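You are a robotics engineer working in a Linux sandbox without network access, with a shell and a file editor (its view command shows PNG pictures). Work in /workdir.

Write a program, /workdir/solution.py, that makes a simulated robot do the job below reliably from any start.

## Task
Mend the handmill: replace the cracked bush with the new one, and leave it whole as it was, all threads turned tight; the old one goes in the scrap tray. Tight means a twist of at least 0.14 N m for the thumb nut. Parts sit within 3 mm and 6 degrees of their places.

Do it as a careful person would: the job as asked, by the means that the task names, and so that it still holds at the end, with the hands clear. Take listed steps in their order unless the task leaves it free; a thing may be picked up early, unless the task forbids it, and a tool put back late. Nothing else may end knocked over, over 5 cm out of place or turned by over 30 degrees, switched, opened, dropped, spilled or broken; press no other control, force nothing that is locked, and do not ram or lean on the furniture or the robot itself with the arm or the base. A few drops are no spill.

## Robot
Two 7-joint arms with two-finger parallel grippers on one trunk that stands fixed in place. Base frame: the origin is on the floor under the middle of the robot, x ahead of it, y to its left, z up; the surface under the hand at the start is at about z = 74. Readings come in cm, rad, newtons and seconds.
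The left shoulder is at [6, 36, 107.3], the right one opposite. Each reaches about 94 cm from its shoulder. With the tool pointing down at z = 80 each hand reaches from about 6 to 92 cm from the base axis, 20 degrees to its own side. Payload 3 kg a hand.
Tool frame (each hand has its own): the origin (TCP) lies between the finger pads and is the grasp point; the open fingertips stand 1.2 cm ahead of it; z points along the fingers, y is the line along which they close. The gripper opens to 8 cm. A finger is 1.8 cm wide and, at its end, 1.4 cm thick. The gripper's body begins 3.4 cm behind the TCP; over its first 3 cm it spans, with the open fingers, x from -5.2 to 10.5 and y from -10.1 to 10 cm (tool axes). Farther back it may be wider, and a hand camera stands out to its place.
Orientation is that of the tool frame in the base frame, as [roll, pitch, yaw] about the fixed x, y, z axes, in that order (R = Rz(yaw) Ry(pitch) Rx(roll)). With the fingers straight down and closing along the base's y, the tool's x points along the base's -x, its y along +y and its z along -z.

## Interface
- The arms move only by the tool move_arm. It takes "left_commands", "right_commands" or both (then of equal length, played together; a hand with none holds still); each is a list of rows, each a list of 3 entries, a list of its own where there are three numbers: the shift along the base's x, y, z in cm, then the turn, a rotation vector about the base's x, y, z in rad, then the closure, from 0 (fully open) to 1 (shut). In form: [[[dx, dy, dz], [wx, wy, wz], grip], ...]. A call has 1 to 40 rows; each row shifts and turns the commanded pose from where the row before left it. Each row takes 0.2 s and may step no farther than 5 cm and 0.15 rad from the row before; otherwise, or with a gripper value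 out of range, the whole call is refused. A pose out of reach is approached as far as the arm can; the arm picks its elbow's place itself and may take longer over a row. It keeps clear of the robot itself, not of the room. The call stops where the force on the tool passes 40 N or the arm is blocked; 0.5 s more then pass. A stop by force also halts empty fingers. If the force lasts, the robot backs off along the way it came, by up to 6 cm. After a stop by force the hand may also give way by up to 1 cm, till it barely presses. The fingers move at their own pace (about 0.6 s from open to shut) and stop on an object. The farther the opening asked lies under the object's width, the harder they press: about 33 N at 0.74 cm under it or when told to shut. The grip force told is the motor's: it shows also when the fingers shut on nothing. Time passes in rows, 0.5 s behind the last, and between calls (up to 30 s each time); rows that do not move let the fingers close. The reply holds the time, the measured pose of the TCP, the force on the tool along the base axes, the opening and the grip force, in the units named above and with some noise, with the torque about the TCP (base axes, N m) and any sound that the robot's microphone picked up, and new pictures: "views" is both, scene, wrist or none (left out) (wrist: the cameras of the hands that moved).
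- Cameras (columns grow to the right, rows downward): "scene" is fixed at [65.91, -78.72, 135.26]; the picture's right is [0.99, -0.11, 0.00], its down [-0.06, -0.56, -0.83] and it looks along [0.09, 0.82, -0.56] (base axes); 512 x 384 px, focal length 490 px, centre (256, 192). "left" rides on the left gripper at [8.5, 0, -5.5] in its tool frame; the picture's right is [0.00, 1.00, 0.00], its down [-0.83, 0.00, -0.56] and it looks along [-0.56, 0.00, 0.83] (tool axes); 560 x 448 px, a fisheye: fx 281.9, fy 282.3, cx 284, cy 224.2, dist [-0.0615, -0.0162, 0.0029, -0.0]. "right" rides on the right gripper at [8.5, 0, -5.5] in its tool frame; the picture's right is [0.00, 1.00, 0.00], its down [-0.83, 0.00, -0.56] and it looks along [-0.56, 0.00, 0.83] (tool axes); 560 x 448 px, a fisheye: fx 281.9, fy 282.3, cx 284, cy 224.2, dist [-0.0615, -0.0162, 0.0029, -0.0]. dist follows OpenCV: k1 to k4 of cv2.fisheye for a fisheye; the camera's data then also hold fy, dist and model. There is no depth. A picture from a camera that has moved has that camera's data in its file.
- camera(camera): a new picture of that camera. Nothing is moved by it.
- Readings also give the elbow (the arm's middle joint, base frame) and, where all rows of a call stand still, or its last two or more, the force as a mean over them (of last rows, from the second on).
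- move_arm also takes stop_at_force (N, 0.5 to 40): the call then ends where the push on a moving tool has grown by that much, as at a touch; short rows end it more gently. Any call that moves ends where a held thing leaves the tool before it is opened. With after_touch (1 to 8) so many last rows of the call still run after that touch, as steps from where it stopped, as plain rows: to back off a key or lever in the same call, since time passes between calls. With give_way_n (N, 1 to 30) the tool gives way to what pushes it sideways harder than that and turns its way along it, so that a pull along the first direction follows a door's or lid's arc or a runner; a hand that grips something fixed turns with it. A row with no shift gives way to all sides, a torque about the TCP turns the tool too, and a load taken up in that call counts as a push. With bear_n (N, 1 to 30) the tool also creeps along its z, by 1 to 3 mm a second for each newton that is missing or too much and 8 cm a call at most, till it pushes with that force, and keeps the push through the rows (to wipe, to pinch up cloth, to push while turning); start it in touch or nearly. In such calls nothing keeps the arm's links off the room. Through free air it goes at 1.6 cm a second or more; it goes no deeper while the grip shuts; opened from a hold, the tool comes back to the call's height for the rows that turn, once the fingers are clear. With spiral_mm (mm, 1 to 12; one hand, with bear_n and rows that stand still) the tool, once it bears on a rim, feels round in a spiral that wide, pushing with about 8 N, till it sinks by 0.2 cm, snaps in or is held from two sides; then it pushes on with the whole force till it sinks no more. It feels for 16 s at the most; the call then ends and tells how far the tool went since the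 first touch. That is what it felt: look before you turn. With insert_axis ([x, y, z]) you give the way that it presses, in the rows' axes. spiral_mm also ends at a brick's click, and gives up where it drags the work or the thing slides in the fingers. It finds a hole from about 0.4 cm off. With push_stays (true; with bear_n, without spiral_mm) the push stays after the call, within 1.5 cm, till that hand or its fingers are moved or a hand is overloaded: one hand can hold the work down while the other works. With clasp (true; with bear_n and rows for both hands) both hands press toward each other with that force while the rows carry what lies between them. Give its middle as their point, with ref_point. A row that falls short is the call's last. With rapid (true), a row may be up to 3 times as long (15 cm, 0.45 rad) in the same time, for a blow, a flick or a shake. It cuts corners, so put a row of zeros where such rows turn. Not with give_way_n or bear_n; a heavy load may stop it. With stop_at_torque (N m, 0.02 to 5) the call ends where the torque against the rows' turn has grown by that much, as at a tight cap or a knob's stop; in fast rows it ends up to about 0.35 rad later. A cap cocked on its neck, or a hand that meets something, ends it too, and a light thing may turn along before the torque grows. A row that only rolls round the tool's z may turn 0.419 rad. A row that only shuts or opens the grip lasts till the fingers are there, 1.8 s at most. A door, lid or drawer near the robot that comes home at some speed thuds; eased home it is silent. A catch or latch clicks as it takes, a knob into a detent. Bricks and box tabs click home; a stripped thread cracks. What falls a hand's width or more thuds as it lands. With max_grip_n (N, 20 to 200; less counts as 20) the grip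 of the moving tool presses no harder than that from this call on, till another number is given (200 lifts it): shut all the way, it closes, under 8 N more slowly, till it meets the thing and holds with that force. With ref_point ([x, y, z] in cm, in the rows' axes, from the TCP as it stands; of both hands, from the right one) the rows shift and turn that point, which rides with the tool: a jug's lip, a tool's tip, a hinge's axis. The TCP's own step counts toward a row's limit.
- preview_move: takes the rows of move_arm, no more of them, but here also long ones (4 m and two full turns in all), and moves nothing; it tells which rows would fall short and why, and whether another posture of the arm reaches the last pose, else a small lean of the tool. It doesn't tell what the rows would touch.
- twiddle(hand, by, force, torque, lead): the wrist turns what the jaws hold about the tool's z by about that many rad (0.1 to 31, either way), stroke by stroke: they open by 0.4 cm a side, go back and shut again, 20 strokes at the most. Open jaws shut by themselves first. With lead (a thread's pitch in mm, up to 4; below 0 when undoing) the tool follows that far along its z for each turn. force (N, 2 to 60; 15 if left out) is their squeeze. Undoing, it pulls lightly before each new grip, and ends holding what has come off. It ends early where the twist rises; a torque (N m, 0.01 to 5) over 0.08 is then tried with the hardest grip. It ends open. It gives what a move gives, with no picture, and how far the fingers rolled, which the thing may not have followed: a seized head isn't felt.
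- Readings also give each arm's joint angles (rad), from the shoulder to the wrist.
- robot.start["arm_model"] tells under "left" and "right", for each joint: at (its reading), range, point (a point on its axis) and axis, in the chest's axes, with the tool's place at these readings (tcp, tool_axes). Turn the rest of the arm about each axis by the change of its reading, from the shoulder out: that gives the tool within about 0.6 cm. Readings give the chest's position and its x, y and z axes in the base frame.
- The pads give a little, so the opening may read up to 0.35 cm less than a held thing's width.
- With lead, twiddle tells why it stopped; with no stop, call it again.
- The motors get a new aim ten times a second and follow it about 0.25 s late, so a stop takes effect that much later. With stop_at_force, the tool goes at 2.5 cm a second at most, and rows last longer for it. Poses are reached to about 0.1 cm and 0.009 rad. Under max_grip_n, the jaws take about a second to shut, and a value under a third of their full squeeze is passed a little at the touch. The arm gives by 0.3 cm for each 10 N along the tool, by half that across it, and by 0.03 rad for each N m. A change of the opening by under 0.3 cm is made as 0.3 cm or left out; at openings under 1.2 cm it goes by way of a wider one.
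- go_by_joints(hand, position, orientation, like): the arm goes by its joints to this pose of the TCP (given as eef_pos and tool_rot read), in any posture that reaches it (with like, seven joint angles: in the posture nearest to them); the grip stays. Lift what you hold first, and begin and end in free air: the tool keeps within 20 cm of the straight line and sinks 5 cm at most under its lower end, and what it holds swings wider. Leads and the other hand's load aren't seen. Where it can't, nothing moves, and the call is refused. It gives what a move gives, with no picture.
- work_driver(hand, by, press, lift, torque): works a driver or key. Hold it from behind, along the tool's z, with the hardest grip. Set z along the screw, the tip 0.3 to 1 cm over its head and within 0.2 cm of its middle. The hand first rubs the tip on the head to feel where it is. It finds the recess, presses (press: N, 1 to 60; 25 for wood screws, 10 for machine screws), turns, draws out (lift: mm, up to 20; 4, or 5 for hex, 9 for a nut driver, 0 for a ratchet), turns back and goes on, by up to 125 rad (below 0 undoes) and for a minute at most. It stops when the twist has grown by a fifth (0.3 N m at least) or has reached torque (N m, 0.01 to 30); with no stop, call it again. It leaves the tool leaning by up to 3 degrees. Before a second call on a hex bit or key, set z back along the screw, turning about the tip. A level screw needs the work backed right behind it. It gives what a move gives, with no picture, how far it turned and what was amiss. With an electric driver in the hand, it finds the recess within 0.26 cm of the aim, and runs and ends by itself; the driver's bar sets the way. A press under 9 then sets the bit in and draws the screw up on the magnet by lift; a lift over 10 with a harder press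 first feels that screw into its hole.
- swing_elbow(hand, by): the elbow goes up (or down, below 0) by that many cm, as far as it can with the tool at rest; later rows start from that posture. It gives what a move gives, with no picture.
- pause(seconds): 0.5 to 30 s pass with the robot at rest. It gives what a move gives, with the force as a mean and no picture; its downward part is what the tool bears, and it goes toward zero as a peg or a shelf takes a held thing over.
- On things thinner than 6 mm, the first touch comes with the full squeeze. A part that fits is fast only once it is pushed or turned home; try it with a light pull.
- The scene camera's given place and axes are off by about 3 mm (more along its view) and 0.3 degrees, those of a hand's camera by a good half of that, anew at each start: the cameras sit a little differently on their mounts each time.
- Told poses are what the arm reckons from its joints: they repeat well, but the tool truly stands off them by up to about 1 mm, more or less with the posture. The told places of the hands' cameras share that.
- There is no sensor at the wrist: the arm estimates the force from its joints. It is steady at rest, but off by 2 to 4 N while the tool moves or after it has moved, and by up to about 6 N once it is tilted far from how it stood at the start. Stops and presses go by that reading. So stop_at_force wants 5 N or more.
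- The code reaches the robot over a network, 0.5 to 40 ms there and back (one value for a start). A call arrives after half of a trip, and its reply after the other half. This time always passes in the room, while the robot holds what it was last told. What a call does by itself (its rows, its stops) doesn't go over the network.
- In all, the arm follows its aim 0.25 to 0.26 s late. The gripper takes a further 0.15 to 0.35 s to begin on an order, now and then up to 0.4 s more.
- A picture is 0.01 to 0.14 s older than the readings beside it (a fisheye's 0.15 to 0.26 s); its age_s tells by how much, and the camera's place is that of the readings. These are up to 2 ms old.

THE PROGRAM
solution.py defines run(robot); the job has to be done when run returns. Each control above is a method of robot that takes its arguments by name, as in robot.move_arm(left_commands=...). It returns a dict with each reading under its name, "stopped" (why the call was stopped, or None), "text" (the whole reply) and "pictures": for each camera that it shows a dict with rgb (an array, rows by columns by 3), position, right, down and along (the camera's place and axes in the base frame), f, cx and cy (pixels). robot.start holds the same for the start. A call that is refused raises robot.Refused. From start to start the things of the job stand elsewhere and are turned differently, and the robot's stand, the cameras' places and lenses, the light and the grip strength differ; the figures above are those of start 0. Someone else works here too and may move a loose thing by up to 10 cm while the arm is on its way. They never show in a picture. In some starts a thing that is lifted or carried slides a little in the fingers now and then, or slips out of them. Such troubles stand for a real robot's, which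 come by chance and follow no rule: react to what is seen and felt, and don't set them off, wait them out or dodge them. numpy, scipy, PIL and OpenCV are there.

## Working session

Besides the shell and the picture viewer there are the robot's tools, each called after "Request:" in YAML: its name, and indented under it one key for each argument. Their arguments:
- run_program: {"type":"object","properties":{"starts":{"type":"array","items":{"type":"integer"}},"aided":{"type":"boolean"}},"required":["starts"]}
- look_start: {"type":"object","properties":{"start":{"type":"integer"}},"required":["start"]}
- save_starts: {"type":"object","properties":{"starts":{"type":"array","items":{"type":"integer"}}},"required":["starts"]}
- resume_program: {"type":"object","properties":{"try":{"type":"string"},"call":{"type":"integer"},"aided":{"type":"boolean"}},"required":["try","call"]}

Start 0 reads:
clock: 0.0
left_eef_pos: [66.93, 14.31, 109.22]
left_tool_rot: [-3.14, -0.002, -3.138]
left_wrist_force: [0.0, 0.0, 0.0]
left_ft_torque: [0.0, 0.0, 0.0]
left_finger_gap: 8.0
left_finger_force: 0.2
left_joint angles: [0.237, 0.295, 0.12, 1.625, -0.035, 1.227, 0.367]
left_elbow: [22.3, 31.01, 135.2]
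right_eef_pos: [48.67, -31.0, 106.94]
right_tool_rot: [-3.141, 0.0, -3.141]
right_wrist_force: [0.0, 0.0, 0.0]
right_ft_torque: [0.0, 0.0, 0.0]
right_finger_gap: 8.0
right_finger_force: 0.0
right_joint angles: [0.026, -0.354, 0.084, 2.45, 0.035, 1.045, 0.087]
right_elbow: [2.7, -35.38, 139.79]
chest position: [-0.0, -0.01, 107.3]
chest axes: [[1.0, 0.0004, 0.0], [-0.0004, 1.0, 0.0], [0.0, 0.0, 1.0]]
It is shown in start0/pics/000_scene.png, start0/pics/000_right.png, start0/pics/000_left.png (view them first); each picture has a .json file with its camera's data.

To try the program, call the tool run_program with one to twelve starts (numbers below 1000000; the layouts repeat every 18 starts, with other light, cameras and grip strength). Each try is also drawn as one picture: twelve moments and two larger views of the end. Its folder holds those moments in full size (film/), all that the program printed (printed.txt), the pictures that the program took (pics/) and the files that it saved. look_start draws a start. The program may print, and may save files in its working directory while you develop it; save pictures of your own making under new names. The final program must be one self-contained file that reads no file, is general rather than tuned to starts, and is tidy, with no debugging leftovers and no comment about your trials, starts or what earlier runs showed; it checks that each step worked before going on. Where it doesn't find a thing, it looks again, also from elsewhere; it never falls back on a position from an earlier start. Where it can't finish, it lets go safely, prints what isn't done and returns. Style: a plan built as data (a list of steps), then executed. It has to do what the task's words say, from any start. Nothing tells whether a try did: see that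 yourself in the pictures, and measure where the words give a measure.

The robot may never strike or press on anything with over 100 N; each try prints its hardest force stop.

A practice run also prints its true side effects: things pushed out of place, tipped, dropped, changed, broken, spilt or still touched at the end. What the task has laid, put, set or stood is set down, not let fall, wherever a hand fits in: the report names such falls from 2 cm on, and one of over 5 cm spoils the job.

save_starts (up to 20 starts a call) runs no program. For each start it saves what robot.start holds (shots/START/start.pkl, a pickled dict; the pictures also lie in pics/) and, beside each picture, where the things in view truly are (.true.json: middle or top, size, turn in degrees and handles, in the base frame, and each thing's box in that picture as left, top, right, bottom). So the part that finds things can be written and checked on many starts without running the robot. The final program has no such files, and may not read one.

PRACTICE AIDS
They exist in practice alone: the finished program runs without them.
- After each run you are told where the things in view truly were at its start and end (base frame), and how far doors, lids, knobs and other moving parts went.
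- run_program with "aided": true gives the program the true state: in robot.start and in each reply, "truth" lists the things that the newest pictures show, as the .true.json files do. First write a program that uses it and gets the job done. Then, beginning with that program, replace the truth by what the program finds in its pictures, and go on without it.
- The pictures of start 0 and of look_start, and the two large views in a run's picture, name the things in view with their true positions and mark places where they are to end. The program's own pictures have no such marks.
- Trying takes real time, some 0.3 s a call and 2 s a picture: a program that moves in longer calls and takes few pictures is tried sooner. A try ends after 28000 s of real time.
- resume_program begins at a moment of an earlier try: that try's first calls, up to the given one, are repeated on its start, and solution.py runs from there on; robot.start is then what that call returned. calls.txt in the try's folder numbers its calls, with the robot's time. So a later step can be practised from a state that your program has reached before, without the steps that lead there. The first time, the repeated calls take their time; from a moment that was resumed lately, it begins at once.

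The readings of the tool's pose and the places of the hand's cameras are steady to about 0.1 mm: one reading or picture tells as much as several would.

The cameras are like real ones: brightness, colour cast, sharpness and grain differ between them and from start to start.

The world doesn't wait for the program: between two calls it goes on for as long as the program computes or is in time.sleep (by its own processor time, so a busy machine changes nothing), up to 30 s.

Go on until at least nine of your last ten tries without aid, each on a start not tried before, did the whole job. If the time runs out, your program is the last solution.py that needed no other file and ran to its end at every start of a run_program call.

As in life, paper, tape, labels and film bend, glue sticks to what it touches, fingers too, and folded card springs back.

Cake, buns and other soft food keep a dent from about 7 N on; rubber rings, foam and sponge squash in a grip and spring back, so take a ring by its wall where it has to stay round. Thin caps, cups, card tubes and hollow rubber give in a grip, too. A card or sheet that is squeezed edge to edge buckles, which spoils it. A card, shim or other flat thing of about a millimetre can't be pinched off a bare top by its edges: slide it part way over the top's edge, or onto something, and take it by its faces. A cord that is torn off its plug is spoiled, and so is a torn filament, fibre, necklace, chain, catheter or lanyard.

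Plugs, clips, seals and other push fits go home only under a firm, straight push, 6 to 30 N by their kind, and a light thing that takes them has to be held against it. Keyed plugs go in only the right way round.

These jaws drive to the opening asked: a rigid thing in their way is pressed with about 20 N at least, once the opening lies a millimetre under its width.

```bash
cd /workdir && ls -laR . | head -50 && cat start0/pics/*.json; nproc; free -g; python3 -V; pip list 2>/dev/null
```

```text
.:
total 16
drwxr-xr-x  4 agent agent 4096 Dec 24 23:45 .
drwxr-xr-x 22 root  root  4096 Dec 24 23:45 ..
drwxr-xr-x  2 agent agent 4096 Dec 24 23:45 pics
drwxr-xr-x  3 agent agent 4096 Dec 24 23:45 start0

./pics:
total 8
drwxr-xr-x 2 agent agent 4096 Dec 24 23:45 .
drwxr-xr-x 4 agent agent 4096 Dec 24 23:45 ..

./start0:
total 12
drwxr-xr-x 3 agent agent 4096 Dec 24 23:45 .
drwxr-xr-x 4 agent agent 4096 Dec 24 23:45 ..
drwxr-xr-x 2 agent agent 4096 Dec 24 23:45 pics

./start0/pics:
total 1008
drwxr-xr-x 2 agent agent   4096 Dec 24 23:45 .
drwxr-xr-x 3 agent agent   4096 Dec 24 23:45 ..
-rw-r--r-- 1 agent agent    268 Jan  1  1970 000_left.json
-rw-r--r-- 1 agent agent 329450 Jan  1  1970 000_left.png
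-rw-r--r-- 1 agent agent    267 Jan  1  1970 000_right.json
-rw-r--r-- 1 agent agent 372760 Jan  1  1970 000_right.png
-rw-r--r-- 1 agent agent    197 Jan  1  1970 000_scene.json
-rw-r--r-- 1 agent agent 300010 Jan  1  1970 000_scene.png
{"position": [58.47, 14.26, 114.71], "right": [-0.0021, 1.0, -0.0018], "down": [0.8273, 0.0028, 0.5618], "along": [0.5618, -0.0003, -0.8273], "f": 281.9, "cx": 284.0, "cy": 224.2, "fy": 282.3, "dist": [-0.0615, -0.0162, 0.0029, -0.0], "model": "fisheye", "age_s": 0.2}{"position": [40.18, -31.0, 112.51], "right": [0.001, 1.0, 0.0003], "down": [0.8264, -0.001, 0.5631], "along": [0.5631, -0.0003, -0.8264], "f": 281.9, "cx": 284.0, "cy": 224.2, "fy": 282.3, "dist": [-0.0615, -0.0162, 0.0029, -0.0], "model": "fisheye", "age_s": 0.178}{"position": [65.91, -78.72, 135.26], "right": [0.9941, -0.1085, 0.0], "down": [-0.0611, -0.5596, -0.8265], "along": [0.0897, 0.8216, -0.5629], "f": 490.4, "cx": 256.0, "cy": 192.0, "age_s": 0.017}2
               total        used        free      shared  buff/cache   available
Mem:               3           0           3           0           0           3
Swap:              0           0           0
Python 3.13.15
```

View /workdir/start0/pics/000_scene.png

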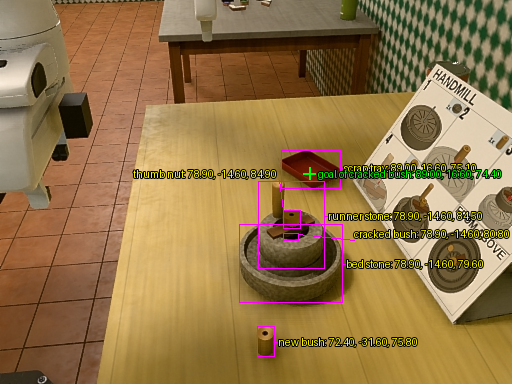

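View /workdir/start0/pics/000_right.png

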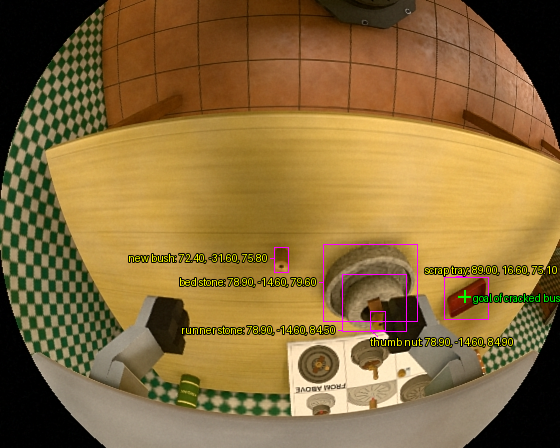

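View /workdir/start0/pics/000_left.png

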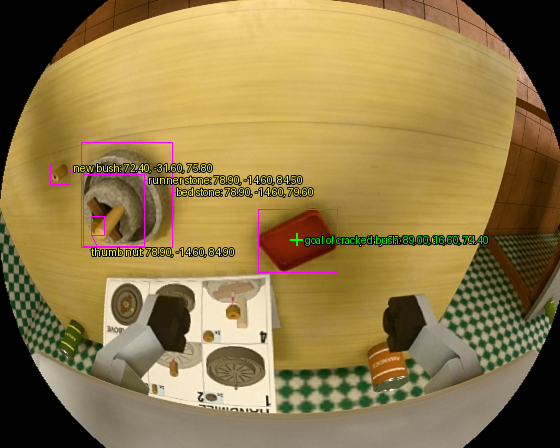

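Request:
save_starts:
  starts: [0,1,2,3,4,5,6,7,8,9,10,11,12,13,14,15,16,17]

```text
shots/0: start.pkl, pics/000_scene.true.json, pics/000_right.true.json, pics/000_left.true.json
shots/1: start.pkl, pics/000_scene.true.json, pics/000_right.true.json, pics/000_left.true.json
shots/2: start.pkl, pics/000_scene.true.json, pics/000_right.true.json, pics/000_left.true.json
shots/3: start.pkl, pics/000_scene.true.json, pics/000_right.true.json, pics/000_left.true.json
shots/4: start.pkl, pics/000_scene.true.json, pics/000_right.true.json, pics/000_left.true.json
shots/5: start.pkl, pics/000_scene.true.json, pics/000_right.true.json, pics/000_left.true.json
shots/6: start.pkl, pics/000_scene.true.json, pics/000_right.true.json, pics/000_left.true.json
shots/7: start.pkl, pics/000_scene.true.json, pics/000_right.true.json, pics/000_left.true.json
shots/8: start.pkl, pics/000_scene.true.json, pics/000_right.true.json, pics/000_left.true.json
shots/9: start.pkl, pics/000_scene.true.json, pics/000_right.true.json, pics/000_left.true.json
shots/10: start.pkl, pics/000_scene.true.json, pics/000_right.true.json, pics/000_left.true.json
shots/11: start.pkl, pics/000_scene.true.json, pics/000_right.true.json, pics/000_left.true.json
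shots/12: start.pkl, pics/000_scene.true.json, pics/000_right.true.json, pics/000_left.true.json
shots/13: start.pkl, pics/000_scene.true.json, pics/000_right.true.json, pics/000_left.true.json
shots/14: start.pkl, pics/000_scene.true.json, pics/000_right.true.json, pics/000_left.true.json
shots/15: start.pkl, pics/000_scene.true.json, pics/000_right.true.json, pics/000_left.true.json
shots/16: start.pkl, pics/000_scene.true.json, pics/000_right.true.json, pics/000_left.true.json
shots/17: start.pkl, pics/000_scene.true.json, pics/000_right.true.json, pics/000_left.true.json
```

```bash
cd /workdir && python3 -c "
import numpy, scipy, PIL, cv2
print(numpy.__version__, scipy.__version__, PIL.__version__, cv2.__version__)
try:
    import matplotlib; print(matplotlib.__version__)
except Exception as e: print(e)
"; ls -R shots | head -40
```

```text
2.3.5 1.16.1 12.3.0 4.12.0
No module named 'matplotlib'
shots:
0
1
10
11
12
13
14
15
16
17
2
3
4
5
6
7
8
9

shots/0:
pics
start.pkl

shots/0/pics:
000_left.json
000_left.png
000_left.true.json
000_right.json
000_right.png
000_right.true.json
000_scene.json
000_scene.png
000_scene.true.json

shots/1:
pics
start.pkl

shots/1/pics:
```

```bash
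cd /workdir && cat shots/0/pics/000_scene.true.json; echo; python3 -c "
import pickle, json
d=pickle.load(open('shots/0/start.pkl','rb'))
for k,v in d.items():
    if k=='pictures':
        for c,p in v.items(): print(c,{a:(b if a!='rgb' else b.shape) for a,b in p.items()})
    else: print(k,':',v)
"
```

```text
{"time_s": 0.0, "things": [{"name": "bed stone", "centre": [78.9, -14.6, 79.6], "size": [17.8, 17.8, 11.2], "yaw": -36.0, "tilt": 0, "foot_top_z": [74.0, 85.2], "box": [239, 224, 342, 302]}, {"name": "new bush", "centre": [72.4, -31.6, 75.8], "size": [2.5, 2.5, 3.6], "yaw": 96.0, "tilt": 0, "foot_top_z": [74.0, 77.6], "box": [257, 326, 274, 356]}, {"name": "runner stone", "centre": [78.9, -14.6, 84.5], "size": [11.2, 10.9, 10.8], "yaw": 114.0, "tilt": 0, "foot_top_z": [79.0, 89.9], "handles": [[77.2, -10.8, 87.0]], "box": [258, 181, 324, 268]}, {"name": "thumb nut", "centre": [78.9, -14.6, 84.9], "size": [2.9, 2.9, 2.1], "yaw": -36.0, "tilt": 0, "foot_top_z": [83.9, 86.0], "box": [283, 210, 300, 228]}, {"name": "cracked bush", "centre": [78.9, -14.6, 80.8], "size": [2.5, 2.5, 3.6], "yaw": -36.0, "tilt": 0, "foot_top_z": [79.0, 82.6], "box": [283, 233, 298, 240]}, {"name": "scrap tray", "top": [89.0, 16.6, 74.4], "size": [11.4, 8.4], "yaw": -59.0}, {"name": "scrap tray", "centre": [89.0, 16.6, 75.1], "size": [12.0, 9.0, 2.2], "yaw": -59.0, "tilt": 0, "foot_top_z": [74.0, 76.2], "box": [281, 150, 340, 188]}]}
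stopped : None
text : clock: 0.0
left_eef_pos: [66.93, 14.31, 109.22]
left_tool_rot: [-3.14, -0.002, -3.138]
left_wrist_force: [0.0, 0.0, 0.0]
left_ft_torque: [0.0, 0.0, 0.0]
left_finger_gap: 8.0
left_finger_force: 0.2
left_joint angles: [0.237, 0.295, 0.12, 1.625, -0.035, 1.227, 0.367]
left_elbow: [22.3, 31.01, 135.2]
right_eef_pos: [48.67, -31.0, 106.94]
right_tool_rot: [-3.141, 0.0, -3.141]
right_wrist_force: [0.0, 0.0, 0.0]
right_ft_torque: [0.0, 0.0, 0.0]
right_finger_gap: 8.0
right_finger_force: 0.0
right_joint angles: [0.026, -0.354, 0.084, 2.45, 0.035, 1.045, 0.087]
right_elbow: [2.7, -35.38, 139.79]
chest position: [-0.0, -0.01, 107.3]
chest axes: [[1.0, 0.0004, 0.0], [-0.0004, 1.0, 0.0], [0.0, 0.0, 1.0]]
clock : 0.0
left_eef_pos : [66.93, 14.31, 109.22]
left_tool_rot : [-3.14, -0.002, -3.138]
left_wrist_force : [0.0, 0.0, 0.0]
left_ft_torque : [0.0, 0.0, 0.0]
left_finger_gap : 8.0
left_finger_force : 0.2
left_joint angles : [0.237, 0.295, 0.12, 1.625, -0.035, 1.227, 0.367]
left_elbow : [22.3, 31.01, 135.2]
right_eef_pos : [48.67, -31.0, 106.94]
right_tool_rot : [-3.141, 0.0, -3.141]
right_wrist_force : [0.0, 0.0, 0.0]
right_ft_torque : [0.0, 0.0, 0.0]
right_finger_gap : 8.0
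right_finger_force : 0.0
right_joint angles : [0.026, -0.354, 0.084, 2.45, 0.035, 1.045, 0.087]
right_elbow : [2.7, -35.38, 139.79]
chest position : [-0.0, -0.01, 107.3]
chest axes : [[1.0, 0.0004, 0.0], [-0.0004, 1.0, 0.0], [0.0, 0.0, 1.0]]
scene {'position': array([ 65.91, -78.72, 135.26]), 'right': array([ 0.9941, -0.1085,  0.    ]), 'down': array([-0.0611, -0.5596, -0.8265]), 'along': array([ 0.0897,  0.8216, -0.5629]), 'f': 490.4, 'cx': 256.0, 'cy': 192.0, 'age_s': 0.017, 'rgb': (384, 512, 3)}
right {'position': array([ 40.18, -31.  , 112.51]), 'right': array([1.e-03, 1.e+00, 3.e-04]), 'down': array([ 0.8264, -0.001 ,  0.5631]), 'along': array([ 5.631e-01, -3.000e-04, -8.264e-01]), 'f': 281.9, 'cx': 284.0, 'cy': 224.2, 'fy': 282.3, 'dist': array([-0.0615, -0.0162,  0.0029, -0.    ]), 'model': 'fisheye', 'age_s': 0.178, 'rgb': (448, 560, 3)}
left {'position': array([ 58.47,  14.26, 114.71]), 'right': array([-0.0021,  1.    , -0.0018]), 'down': array([0.8273, 0.0028, 0.5618]), 'along': array([ 5.618e-01, -3.000e-04, -8.273e-01]), 'f': 281.9, 'cx': 284.0, 'cy': 224.2, 'fy': 282.3, 'dist': array([-0.0615, -0.0162,  0.0029, -0.    ]), 'model': 'fisheye', 'age_s': 0.2, 'rgb': (448, 560, 3)}
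arm_model : {'left': {'at': [0.23754, 0.29426, 0.11973, 1.6242, -0.03456, 1.22662, 0.36704], 'range': [[-2.86234, 2.86234], [-1.72788, 1.72788], [-2.86234, 2.86234], [0.10472, 3.03687], [-2.86234, 2.86234], [-0.57596, 3.12414], [-3.64774, 2.07694]], 'point': [[6.0, 36.0, 0.0], [6.0, 36.0, 0.0], [14.91, 33.84, 30.24], [22.3, 31.04, 27.87], [58.77, 17.44, 22.62], [58.77, 17.44, 22.62], [66.97, 14.29, 11.91]], 'axis': [[0.0, 0.0, -1.0], [0.2354, 0.9719, 0.0], [-0.2819, 0.0683, -0.957], [0.3448, 0.938, -0.0346], [-0.879, 0.3356, 0.3387], [0.3559, 0.9345, -0.0022], [0.002, 0.0016, 1.0]], 'slides': [False, False, False, False, False, False, False], 'tcp': [66.95, 14.28, 1.91], 'tool_axes': [[-1.0, -0.0032, 0.002], [-0.0032, 1.0, -0.0016], [-0.002, -0.0016, -1.0]]}, 'right': {'at': [0.02653, -0.355, 0.08378, 2.45079, 0.03456, 1.04545, 0.08814], 'range': [[-2.86234, 2.86234], [-1.72788, 1.72788], [-2.86234, 2.86234], [0.10472, 3.03687], [-2.86234, 2.86234], [-0.57596, 3.12414], [-3.64774, 2.07694]], 'point': [[6.0, -36.0, 0.0], [6.0, -36.0, 0.0], [-4.98, -36.29, 29.63], [2.71, -35.4, 32.49], [39.89, -31.82, 20.34], [39.89, -31.82, 20.34], [48.65, -31.04, 9.64]], 'axis': [[0.0, 0.0, 1.0], [-0.0266, 0.9996, 0.0], [-0.3474, -0.0092, 0.9377], [-0.105, 0.994, -0.0291], [0.8615, 0.0763, -0.502], [-0.0878, 0.9961, 0.0007], [-0.0006, 0.0007, -1.0]], 'slides': [False, False, False, False, False, False, False], 'tcp': [48.64, -31.04, -0.36], 'tool_axes': [[-1.0, 0.0002, 0.0006], [0.0002, 1.0, 0.0007], [-0.0006, 0.0007, -1.0]]}}
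```

```bash
cd /workdir && mkdir -p tmp && python3 -c "
import cv2, numpy as np
for n,rng in enumerate([range(0,9),range(9,18)]):
    ims=[cv2.imread(f'shots/{i}/pics/000_scene.png') for i in rng]
    for i,im in zip(rng,ims): cv2.putText(im,str(i),(5,25),0,0.9,(255,255,255),2)
    cv2.imwrite(f'tmp/scene{n}.png',np.vstack([np.hstack(ims[j*3:j*3+3]) for j in range(3)]))
"
```

```text
(no output)
```

View /workdir/tmp/scene0.png

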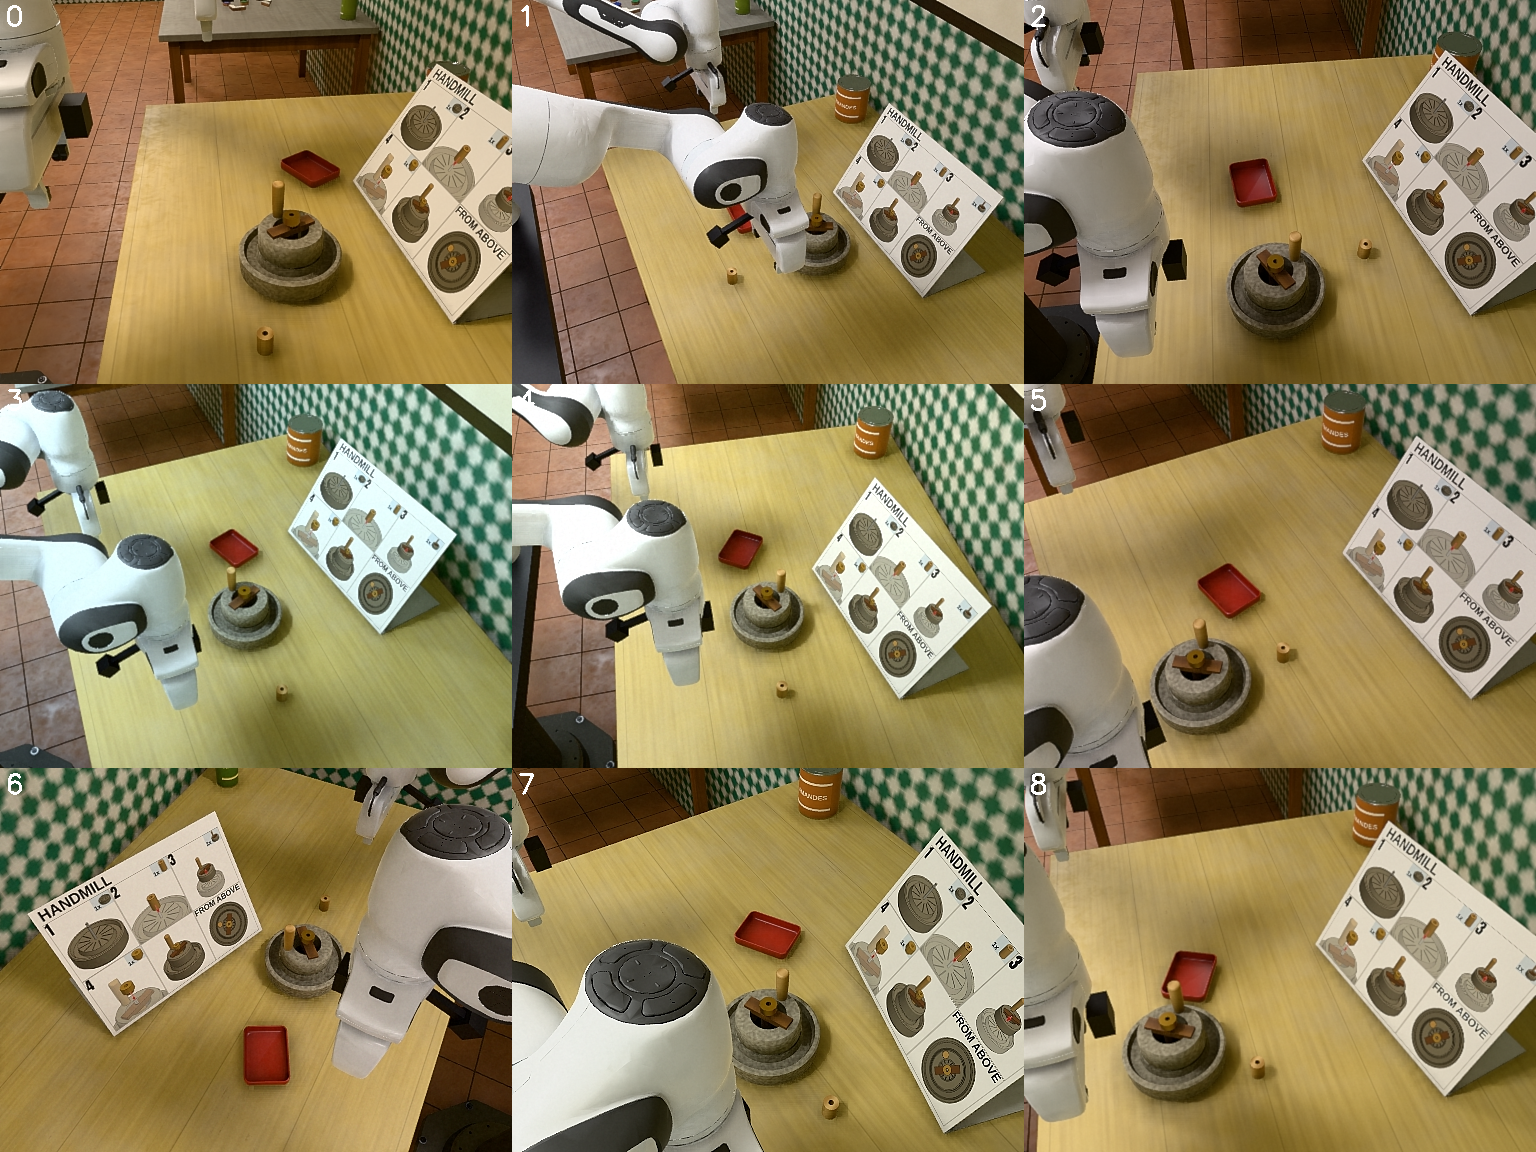

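View /workdir/tmp/scene1.png

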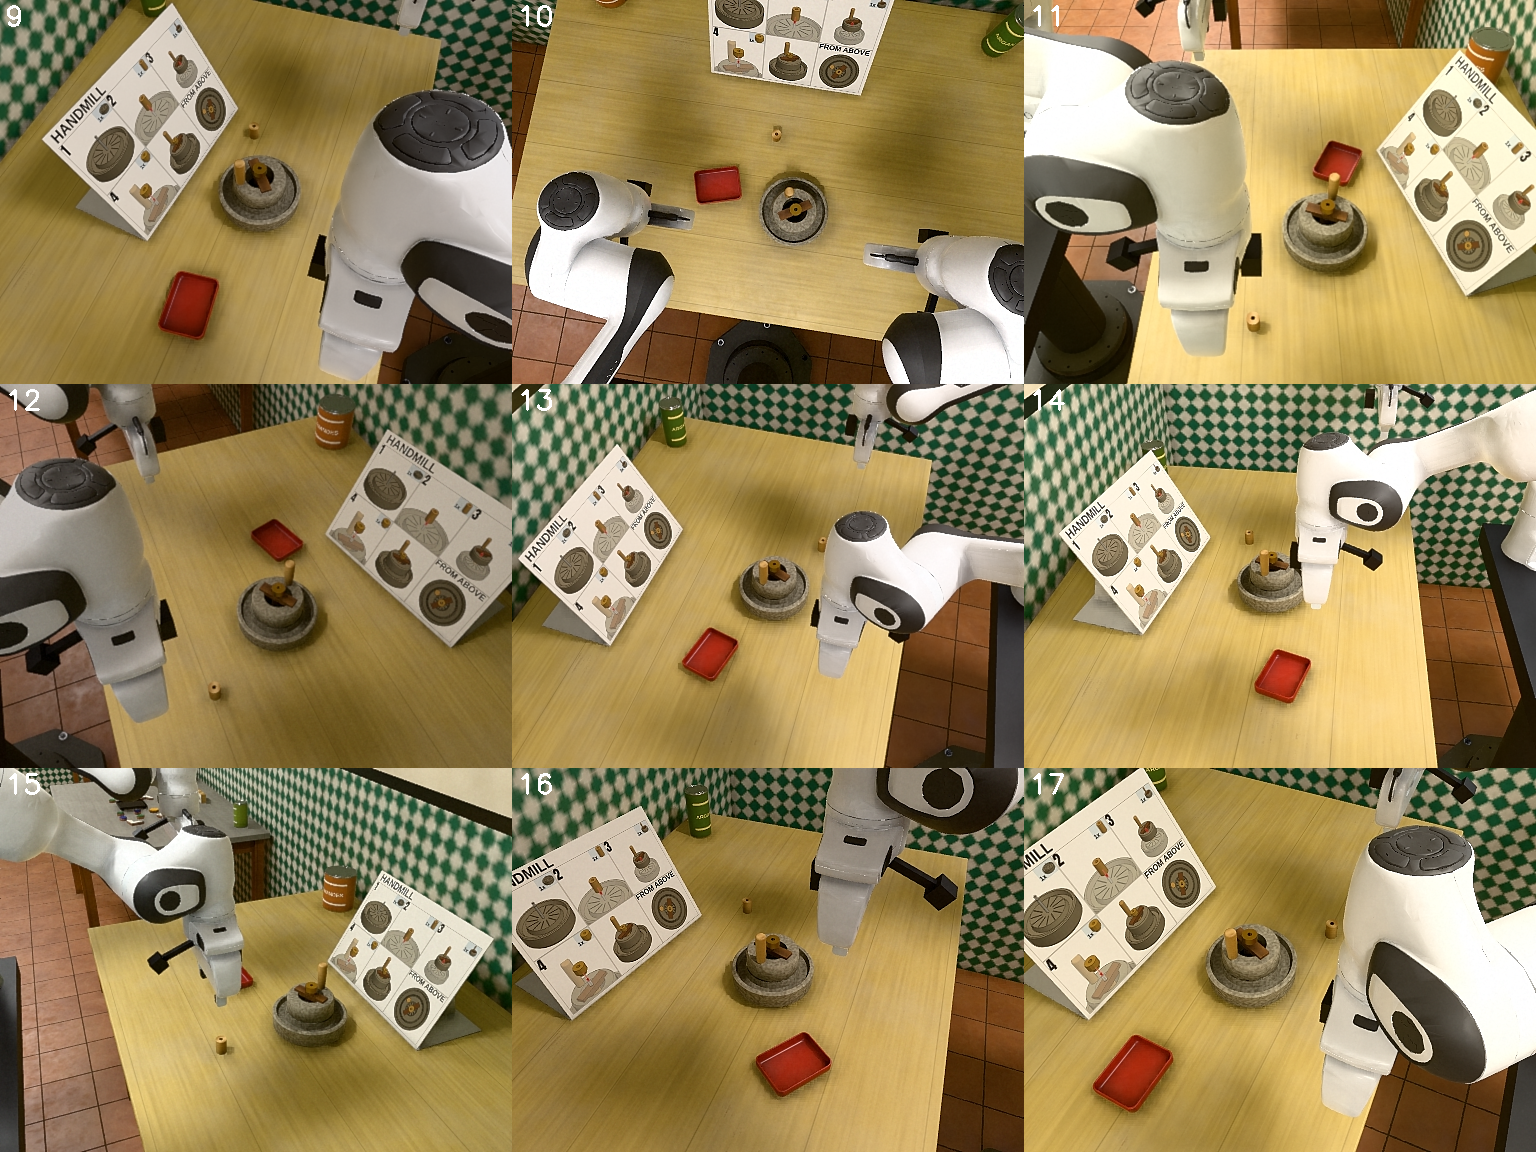

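```bash
cd /workdir && python3 -c "
import pickle, json, glob, math
for i in range(18):
    d=pickle.load(open(f'shots/{i}/start.pkl','rb'))
    T={}
    for f in glob.glob(f'shots/{i}/pics/*.true.json'):
        for t in json.load(open(f))['things']:
            if 'centre' in t: T[t['name']]=t
    print('==',i,'L',d['left_eef_pos'],d['left_tool_rot'],'R',d['right_eef_pos'],d['right_tool_rot'],'chest',d['chest position'], 'cam', d['pictures']['scene']['position'])
    for n,t in sorted(T.items()):
        extra=''
        if 'handles' in t:
            h=t['handles'][0]; c=t['centre']
            extra='h %s r %.2f ang %.0f'%(h, math.hypot(h[0]-c[0],h[1]-c[1]), math.degrees(math.atan2(h[1]-c[1],h[0]-c[0])))
        print('   ',n,t['centre'],t['size'],t['yaw'],t['foot_top_z'],extra)
"
```

```text
== 0 L [66.93, 14.31, 109.22] [-3.14, -0.002, -3.138] R [48.67, -31.0, 106.94] [-3.141, 0.0, -3.141] chest [-0.0, -0.01, 107.3] cam [ 65.91 -78.72 135.26]
    bed stone [78.9, -14.6, 79.6] [17.8, 17.8, 11.2] -36.0 [74.0, 85.2] 
    cracked bush [78.9, -14.6, 80.8] [2.5, 2.5, 3.6] -36.0 [79.0, 82.6] 
    new bush [72.4, -31.6, 75.8] [2.5, 2.5, 3.6] 96.0 [74.0, 77.6] 
    runner stone [78.9, -14.6, 84.5] [11.2, 10.9, 10.8] 114.0 [79.0, 89.9] h [77.2, -10.8, 87.0] r 4.16 ang 114
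    scrap tray [89.0, 16.6, 75.1] [12.0, 9.0, 2.2] -59.0 [74.0, 76.2] 
    thumb nut [78.9, -14.6, 84.9] [2.9, 2.9, 2.1] -36.0 [83.9, 86.0] 
== 1 L [66.15, 22.12, 104.24] [-3.141, 0.0, -3.14] R [58.74, -32.68, 105.72] [-3.142, 0.0, -3.14] chest [-0.01, 0.01, 107.29] cam [ 32.06 -91.54 175.04]
    bed stone [81.0, -11.9, 79.6] [17.8, 17.8, 11.2] -88.0 [74.0, 85.2] 
    cracked bush [81.0, -11.9, 80.8] [2.5, 2.5, 3.6] -88.0 [79.0, 82.6] 
    new bush [58.2, -12.2, 75.8] [2.5, 2.5, 3.6] 137.0 [74.0, 77.6] 
    runner stone [81.0, -11.8, 84.5] [11.2, 10.9, 10.8] 62.0 [79.0, 89.9] h [82.9, -8.1, 87.0] r 4.16 ang 63
    scrap tray [70.2, 7.1, 75.1] [12.0, 9.0, 2.2] -92.0 [74.0, 76.2] 
    thumb nut [81.0, -11.9, 84.9] [2.9, 2.9, 2.1] -88.0 [83.9, 86.0] 
== 2 L [40.62, 6.0, 108.53] [-3.142, 0.0, 3.142] R [53.3, -31.4, 102.3] [-3.142, -0.002, -3.141] chest [-0.02, -0.0, 107.28] cam [ 66.3  -61.94 155.46]
    bed stone [70.1, -18.6, 79.6] [17.8, 17.8, 11.2] -118.0 [74.0, 85.2] 
    cracked bush [70.1, -18.6, 80.8] [2.5, 2.5, 3.6] -118.0 [79.0, 82.6] 
    new bush [88.5, -11.3, 75.8] [2.5, 2.5, 3.6] -85.0 [74.0, 77.6] 
    runner stone [70.1, -18.6, 84.5] [11.2, 10.9, 10.8] 32.0 [79.0, 89.9] h [73.7, -16.4, 87.0] r 4.22 ang 31
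    scrap tray [67.6, 9.2, 75.1] [12.0, 9.0, 2.2] -83.0 [74.0, 76.2] 
    thumb nut [70.1, -18.6, 84.9] [2.9, 2.9, 2.1] -118.0 [83.9, 86.0] 
== 3 L [51.53, 11.61, 102.2] [3.142, 0.0, -3.14] R [57.5, -31.96, 102.98] [3.141, 0.0, 3.142] chest [-0.01, 0.0, 107.3] cam [ 52.76 -81.23 178.76]
    bed stone [80.0, -6.7, 79.6] [17.8, 17.8, 11.2] -37.0 [74.0, 85.2] 
    cracked bush [80.0, -6.7, 80.8] [2.5, 2.5, 3.6] -37.0 [79.0, 82.6] 
    new bush [79.9, -29.2, 75.8] [2.5, 2.5, 3.6] 115.0 [74.0, 77.6] 
    runner stone [80.0, -6.7, 84.5] [11.2, 10.9, 10.8] 113.0 [79.0, 89.9] h [78.4, -2.8, 87.0] r 4.22 ang 112
    scrap tray [86.1, 17.4, 75.1] [12.0, 9.0, 2.2] -70.0 [74.0, 76.2] 
    thumb nut [80.0, -6.7, 84.9] [2.9, 2.9, 2.1] -37.0 [83.9, 86.0] 
== 4 L [51.36, 20.62, 104.8] [-3.141, -0.001, 3.141] R [56.18, -27.14, 108.92] [3.142, 0.0, -3.141] chest [0.01, -0.0, 107.3] cam [ 59.99 -75.82 181.54]
    bed stone [75.2, -1.4, 79.6] [17.8, 17.8, 11.2] -123.0 [74.0, 85.2] 
    cracked bush [75.2, -1.4, 80.8] [2.5, 2.5, 3.6] -123.0 [79.0, 82.6] 
    new bush [74.5, -21.4, 75.8] [2.5, 2.5, 3.6] -21.0 [74.0, 77.6] 
    runner stone [75.2, -1.4, 84.5] [11.2, 10.9, 10.8] 27.0 [79.0, 89.9] h [79.0, 0.5, 87.0] r 4.25 ang 27
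    scrap tray [72.9, 23.0, 75.1] [12.0, 9.0, 2.2] -124.0 [74.0, 76.2] 
    thumb nut [75.2, -1.4, 84.9] [2.9, 2.9, 2.1] -123.0 [83.9, 86.0] 
== 5 L [54.9, 32.77, 109.51] [-3.141, 0.0, -3.141] R [49.79, -16.95, 105.32] [3.14, -0.002, 3.138] chest [0.0, 0.02, 107.3] cam [ 54.64 -44.09 161.55]
    bed stone [64.3, 5.1, 79.6] [17.8, 17.8, 11.2] -96.0 [74.0, 85.2] 
    cracked bush [64.3, 5.1, 80.8] [2.5, 2.5, 3.6] -96.0 [79.0, 82.6] 
    new bush [80.7, 4.8, 75.8] [2.5, 2.5, 3.6] 137.0 [74.0, 77.6] 
    runner stone [64.3, 5.2, 84.5] [11.2, 10.9, 10.8] 54.0 [79.0, 89.9] h [66.8, 8.6, 87.0] r 4.22 ang 54
    scrap tray [78.0, 24.3, 75.1] [12.0, 9.0, 2.2] -78.0 [74.0, 76.2] 
    thumb nut [64.3, 5.1, 84.9] [2.9, 2.9, 2.1] -96.0 [83.9, 86.0] 
== 6 L [53.76, 26.14, 110.46] [3.14, 0.002, 3.14] R [66.94, -20.29, 102.04] [-3.141, 0.0, 3.141] chest [0.01, 0.0, 107.33] cam [ 54.51  54.54 158.47]
    bed stone [71.3, -0.1, 79.6] [17.8, 17.8, 11.2] -107.0 [74.0, 85.2] 
    cracked bush [71.3, -0.1, 80.8] [2.5, 2.5, 3.6] -107.0 [79.0, 82.6] 
    new bush [74.1, -19.0, 75.8] [2.5, 2.5, 3.6] -119.0 [74.0, 77.6] 
    runner stone [71.3, -0.1, 84.5] [11.2, 10.9, 10.8] 43.0 [79.0, 89.9] h [74.3, 2.7, 87.0] r 4.10 ang 43
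    scrap tray [68.9, 23.5, 75.1] [12.0, 9.0, 2.2] -61.0 [74.0, 76.2] 
    thumb nut [71.3, -0.1, 84.9] [2.9, 2.9, 2.1] -107.0 [83.9, 86.0] 
== 7 L [49.86, 19.15, 102.96] [3.141, 0.0, -3.14] R [53.83, -29.25, 104.03] [-3.141, -0.002, 3.142] chest [-0.01, 0.01, 107.3] cam [ 49.47 -48.39 154.84]
    bed stone [76.7, -5.9, 79.6] [17.8, 17.8, 11.2] -126.0 [74.0, 85.2] 
    cracked bush [76.7, -5.9, 80.8] [2.5, 2.5, 3.6] -126.0 [79.0, 82.6] 
    new bush [78.1, -22.3, 75.8] [2.5, 2.5, 3.6] 40.0 [74.0, 77.6] 
    runner stone [76.7, -5.9, 84.5] [11.2, 10.9, 10.8] 24.0 [79.0, 89.9] h [80.5, -4.1, 87.0] r 4.20 ang 25
    thumb nut [76.7, -5.9, 84.9] [2.9, 2.9, 2.1] -126.0 [83.9, 86.0] 
== 8 L [56.56, 11.49, 108.18] [-3.141, 0.0, -3.14] R [57.75, -29.87, 105.18] [3.142, 0.0, 3.141] chest [0.0, 0.01, 107.3] cam [ 71.39 -67.24 155.16]
    bed stone [67.0, -11.8, 79.6] [17.8, 17.8, 11.2] -90.0 [74.0, 85.2] 
    cracked bush [67.0, -11.8, 80.8] [2.5, 2.5, 3.6] -90.0 [79.0, 82.6] 
    new bush [80.4, -18.6, 75.8] [2.5, 2.5, 3.6] -111.0 [74.0, 77.6] 
    runner stone [67.0, -11.8, 84.5] [11.2, 10.9, 10.8] 60.0 [79.0, 89.9] h [69.1, -8.2, 87.0] r 4.17 ang 60
    scrap tray [72.2, 6.5, 75.1] [12.0, 9.0, 2.2] -114.0 [74.0, 76.2] 
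    thumb nut [67.0, -11.8, 84.9] [2.9, 2.9, 2.1] -90.0 [83.9, 86.0] 
== 9 L [54.41, 18.96, 112.14] [-3.142, 0.0, -3.139] R [55.89, -38.66, 108.36] [3.141, 0.002, -3.14] chest [-0.02, 0.01, 107.3] cam [ 58.69  38.6  160.7 ]
    bed stone [75.6, -11.3, 79.6] [17.8, 17.8, 11.2] -111.0 [74.0, 85.2] 
    cracked bush [75.6, -11.3, 80.8] [2.5, 2.5, 3.6] -111.0 [79.0, 82.6] 
    new bush [82.9, -28.3, 75.8] [2.5, 2.5, 3.6] -155.0 [74.0, 77.6] 
    runner stone [75.6, -11.3, 84.5] [11.2, 10.9, 10.8] 39.0 [79.0, 89.9] h [78.9, -8.6, 87.0] r 4.26 ang 39
    thumb nut [75.6, -11.3, 84.9] [2.9, 2.9, 2.1] -111.0 [83.9, 86.0] 
== 10 L [61.45, 28.69, 103.78] [-3.141, 0.0, 3.141] R [60.42, -20.62, 108.89] [3.141, 0.0, -3.14] chest [-0.0, 0.01, 107.3] cam [ 61.12   5.46 175.89]
    bed stone [67.8, -0.4, 79.6] [17.8, 17.8, 11.2] -119.0 [74.0, 85.2] 
    cracked bush [67.8, -0.4, 80.8] [2.5, 2.5, 3.6] -119.0 [79.0, 82.6] 
    new bush [87.4, 7.0, 75.8] [2.5, 2.5, 3.6] 152.0 [74.0, 77.6] 
    runner stone [67.8, -0.4, 84.5] [11.2, 10.9, 10.8] 31.0 [79.0, 89.9] h [71.4, 1.8, 87.0] r 4.22 ang 31
    scrap tray [71.8, 20.4, 75.1] [12.0, 9.0, 2.2] -74.0 [74.0, 76.2] 
    thumb nut [67.8, -0.4, 84.9] [2.9, 2.9, 2.1] -119.0 [83.9, 86.0] 
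== 11 L [50.4, 16.65, 108.68] [-3.141, 0.0, -3.141] R [57.95, -36.18, 110.36] [-3.141, -0.002, -3.142] chest [0.02, -0.02, 107.29] cam [ 64.9  -62.56 159.68]
    bed stone [74.6, -5.8, 79.6] [17.8, 17.8, 11.2] -79.0 [74.0, 85.2] 
    cracked bush [74.6, -5.8, 80.8] [2.5, 2.5, 3.6] -79.0 [79.0, 82.6] 
    new bush [60.1, -25.6, 75.8] [2.5, 2.5, 3.6] 116.0 [74.0, 77.6] 
    runner stone [74.6, -5.8, 84.5] [11.2, 10.9, 10.8] 71.0 [79.0, 89.9] h [75.9, -1.8, 87.0] r 4.21 ang 72
    scrap tray [79.2, 15.3, 75.1] [12.0, 9.0, 2.2] -115.0 [74.0, 76.2] 
    thumb nut [74.6, -5.8, 84.9] [2.9, 2.9, 2.1] -79.0 [83.9, 86.0] 
== 12 L [59.19, 19.4, 105.24] [-3.14, 0.0, -3.142] R [48.53, -27.11, 110.98] [3.141, 0.0, 3.141] chest [0.01, 0.0, 107.29] cam [ 51.75 -57.94 161.46]
    bed stone [78.0, -6.5, 79.6] [17.8, 17.8, 11.2] -117.0 [74.0, 85.2] 
    cracked bush [78.0, -6.5, 80.8] [2.5, 2.5, 3.6] -117.0 [79.0, 82.6] 
    new bush [58.9, -18.6, 75.8] [2.5, 2.5, 3.6] 97.0 [74.0, 77.6] 
    runner stone [78.0, -6.5, 84.5] [11.2, 10.9, 10.8] 33.0 [79.0, 89.9] h [81.5, -4.3, 87.0] r 4.13 ang 32
    scrap tray [87.7, 15.2, 75.1] [12.0, 9.0, 2.2] -74.0 [74.0, 76.2] 
    thumb nut [78.0, -6.5, 84.9] [2.9, 2.9, 2.1] -117.0 [83.9, 86.0] 
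== 13 L [51.85, 13.95, 104.35] [-3.141, -0.003, -3.141] R [56.84, -39.06, 106.02] [3.141, 0.0, 3.141] chest [0.01, 0.0, 107.31] cam [ 49.44  66.54 181.97]
    bed stone [72.3, -15.6, 79.6] [17.8, 17.8, 11.2] -83.0 [74.0, 85.2] 
    cracked bush [72.3, -15.6, 80.8] [2.5, 2.5, 3.6] -83.0 [79.0, 82.6] 
    new bush [63.9, -35.0, 75.8] [2.5, 2.5, 3.6] 105.0 [74.0, 77.6] 
    runner stone [72.3, -15.6, 84.5] [11.2, 10.9, 10.8] 67.0 [79.0, 89.9] h [73.9, -11.7, 87.0] r 4.22 ang 68
    scrap tray [81.3, 6.8, 75.1] [12.0, 9.0, 2.2] -103.0 [74.0, 76.2] 
    thumb nut [72.3, -15.6, 84.9] [2.9, 2.9, 2.1] -83.0 [83.9, 86.0] 
== 14 L [62.75, 19.89, 101.48] [-3.142, 0.0, -3.14] R [51.11, -31.4, 111.43] [3.141, 0.002, -3.14] chest [-0.01, -0.0, 107.31] cam [ 59.79  94.75 163.5 ]
    bed stone [75.9, -8.8, 79.6] [17.8, 17.8, 11.2] -76.0 [74.0, 85.2] 
    cracked bush [75.9, -8.8, 80.8] [2.5, 2.5, 3.6] -76.0 [79.0, 82.6] 
    new bush [85.8, -30.1, 75.8] [2.5, 2.5, 3.6] 127.0 [74.0, 77.6] 
    runner stone [75.9, -8.8, 84.5] [11.2, 10.9, 10.8] 74.0 [79.0, 89.9] h [77.1, -4.7, 87.0] r 4.27 ang 74
    scrap tray [69.3, 19.9, 75.1] [12.0, 9.0, 2.2] -106.0 [74.0, 76.2] 
    thumb nut [75.9, -8.8, 84.9] [2.9, 2.9, 2.1] -76.0 [83.9, 86.0] 
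== 15 L [60.61, 13.36, 111.25] [3.142, 0.0, 3.142] R [54.86, -26.3, 102.04] [-3.141, 0.0, -3.142] chest [0.01, -0.01, 107.29] cam [  32.62 -102.26  155.28]
    bed stone [82.9, -12.2, 79.6] [17.8, 17.8, 11.2] -123.0 [74.0, 85.2] 
    cracked bush [82.9, -12.2, 80.8] [2.5, 2.5, 3.6] -123.0 [79.0, 82.6] 
    new bush [60.0, -13.4, 75.8] [2.5, 2.5, 3.6] 45.0 [74.0, 77.6] 
    runner stone [82.9, -12.2, 84.5] [11.2, 10.9, 10.8] 27.0 [79.0, 89.9] h [86.6, -10.3, 87.0] r 4.16 ang 27
    scrap tray [71.8, 14.1, 75.1] [12.0, 9.0, 2.2] -85.0 [74.0, 76.2] 
    thumb nut [82.9, -12.2, 84.9] [2.9, 2.9, 2.1] -123.0 [83.9, 86.0] 
== 16 L [58.21, 17.48, 111.61] [-3.142, 0.0, -3.141] R [62.89, -23.63, 105.78] [3.142, 0.0, 3.142] chest [-0.01, 0.0, 107.31] cam [ 51.86  63.15 146.93]
    bed stone [76.4, -4.0, 79.6] [17.8, 17.8, 11.2] -74.0 [74.0, 85.2] 
    cracked bush [76.4, -4.0, 80.8] [2.5, 2.5, 3.6] -74.0 [79.0, 82.6] 
    new bush [91.6, -25.6, 75.8] [2.5, 2.5, 3.6] -179.0 [74.0, 77.6] 
    runner stone [76.4, -4.0, 84.5] [11.2, 10.9, 10.8] 76.0 [79.0, 89.9] h [77.5, 0.1, 87.0] r 4.24 ang 75
    scrap tray [64.8, 16.1, 75.1] [12.0, 9.0, 2.2] -127.0 [74.0, 76.2] 
    thumb nut [76.4, -4.0, 84.9] [2.9, 2.9, 2.1] -74.0 [83.9, 86.0] 
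== 17 L [40.8, 4.62, 105.47] [3.141, 0.0, -3.14] R [49.31, -40.1, 105.16] [-3.142, 0.0, 3.142] chest [-0.0, -0.0, 107.31] cam [ 38.38  33.76 156.02]
    bed stone [68.4, -20.6, 79.6] [17.8, 17.8, 11.2] -84.0 [74.0, 85.2] 
    cracked bush [68.4, -20.6, 80.8] [2.5, 2.5, 3.6] -84.0 [79.0, 82.6] 
    new bush [57.4, -36.8, 75.8] [2.5, 2.5, 3.6] -178.0 [74.0, 77.6] 
    runner stone [68.4, -20.6, 84.5] [11.2, 10.9, 10.8] 66.0 [79.0, 89.9] h [70.2, -16.8, 87.0] r 4.20 ang 65
    thumb nut [68.4, -20.6, 84.9] [2.9, 2.9, 2.1] -84.0 [83.9, 86.0] 
```

Request:
look_start:
  start: 10

```text
clock: 0.0
left_eef_pos: [61.45, 28.69, 103.78]
left_tool_rot: [-3.141, 0.0, 3.141]
left_wrist_force: [0.0, 0.0, 0.0]
left_ft_torque: [0.0, 0.0, 0.0]
left_finger_gap: 8.0
left_finger_force: 0.0
left_joint angles: [0.08, 0.068, 0.051, 2.073, -0.005, 1.002, 0.134]
left_elbow: [16.29, 34.71, 138.29]
right_eef_pos: [60.42, -20.62, 108.89]
right_tool_rot: [3.141, 0.0, -3.14]
right_wrist_force: [0.0, 0.0, 0.0]
right_ft_torque: [0.0, 0.0, 0.0]
right_finger_gap: 8.0
right_finger_force: 0.0
right_joint angles: [0.197, 0.04, 0.079, 1.972, -0.003, 1.129, 0.278]
right_elbow: [15.21, -33.49, 138.5]
chest position: [-0.0, 0.01, 107.3]
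chest axes: [[1.0, 0.0004, 0.0], [-0.0004, 1.0, 0.0], [0.0, 0.0, 1.0]]
pictures: runs/002_start10/pics/000_scene.png, runs/002_start10/pics/000_right.png, runs/002_start10/pics/000_left.png
```

```bash
cd /workdir && mkdir -p dev && cat > dev/base.py <<'EOF'
import numpy as np, math, json, pickle
from scipy.spatial.transform import Rotation as Rot
import cv2

def down(yaw_deg=0.0, tilt_deg=0.0):
    """tool down; yaw 0 = camera on robot side. tilt>0 swings fingers forward (away from camera side)"""
    return Rot.from_euler('z', yaw_deg, degrees=True) * Rot.from_euler('y', -tilt_deg, degrees=True) * Rot.from_matrix(np.diag([-1., 1., -1.]))

class Arm:
    def __init__(s, robot, hand):
        s.r, s.h = robot, hand
        s.last = robot.start
        s.grip = 0.0
    @property
    def pos(s): return np.array(s.last[s.h + '_eef_pos'], float)
    @property
    def rot(s): return Rot.from_euler('xyz', s.last[s.h + '_tool_rot'])
    def rows(s, pos=None, rot=None, step=4.0, astep=0.14, grip=None):
        p0, r0 = s.pos, s.rot
        d = np.zeros(3) if pos is None else np.array(pos, float) - p0
        w = np.zeros(3) if rot is None else (rot * r0.inv()).as_rotvec()
        n = max(1, int(math.ceil(max(np.linalg.norm(d) / step, np.linalg.norm(w) / astep))))
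        if grip is not None: s.grip = grip
        return [[(d / n).tolist(), (w / n).tolist(), s.grip] for _ in range(n)]
    def send(s, rows, **kw):
        while rows:
            s.last = s.r.move_arm(**{s.h + '_commands': rows[:40]}, **kw)
            rows = rows[40:]
            if s.last['stopped']: break
        return s.last
    def go(s, pos=None, rot=None, step=4.0, astep=0.14, grip=None, **kw):
        return s.send(s.rows(pos, rot, step, astep, grip), **kw)
    def jaw(s, gap, **kw):
        s.grip = float(np.clip(1 - gap / 8.0, 0, 1))
        return s.send([[[0,0,0],[0,0,0],s.grip]], **kw)
    def show(s, tag=''):
        l = s.last; h = s.h
        print(tag, 't', l['clock'], 'pos', l[h+'_eef_pos'], 'rot', l[h+'_tool_rot'], 'F', l[h+'_wrist_force'], 'T', l[h+'_ft_torque'], 'gap', l[h+'_finger_gap'], 'gf', l[h+'_finger_force'], 'stop', l['stopped'])
        extra = [x for x in l['text'].split('\n') if not x.startswith(('left_','right_','clock','chest','pictures'))]
        if extra: print('    ', extra)

def truth(reply):
    T = {}
    t = reply.get('truth')
    if isinstance(t, dict): t = t.get('things', t)
    for x in t or []:
        if 'centre' in x: T[x['name']] = x
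    return T
EOF
cat > dev/e1.py <<'EOF'
def run(robot):
    print(robot.start['truth'])
    T = truth(robot.start)
    c = np.array(T['bed stone']['centre']); c[2] = 0
    a = Arm(robot, 'right')
    l = Arm(robot, 'left')
    l.go([45, 35, 108])
    a.last = l.last
    # sheet
    a.go([c[0] + 12, c[1], 104], down(0, 15), views='wrist'); a.show()
    print(a.last['text'])
    a.go([c[0] + 17, c[1] + 7, 98], down(0, 15), views='wrist'); a.show()
    a.go([c[0] + 17, c[1] - 7, 98], down(0, 15), views='wrist'); a.show()
    a.go([c[0] + 8.5, c[1], 98], down(0, 0), views='wrist'); a.show()
    a.go([c[0], c[1], 98], down(0, 0), views='wrist'); a.show()
    a.go([c[0], c[1], 94], down(0, 0), views='wrist'); a.show()
    a.go([c[0]-3, c[1], 90], down(0, 0), views='wrist'); a.show()
    a.go([c[0]-8, c[1], 90], down(0, 30), views='wrist'); a.show()
    a.go([c[0]-13, c[1], 84], down(0, 45), views='wrist'); a.show()
    a.go([c[0]-13, c[1], 98], down(0, 0)); a.show()
    a.go([c[0], c[1], 98], down(60, 0), views='wrist'); a.show()
    a.go([c[0], c[1], 94], down(60, 0), views='wrist'); a.show()
    a.go([c[0], c[1], 98], down(-60, 0), views='wrist'); a.show()
    a.go([c[0], c[1], 94], down(-60, 0), views='wrist'); a.show()
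    print(a.last['truth'])
EOF
cat dev/base.py dev/e1.py > solution.py
```

```text
(no output)
```

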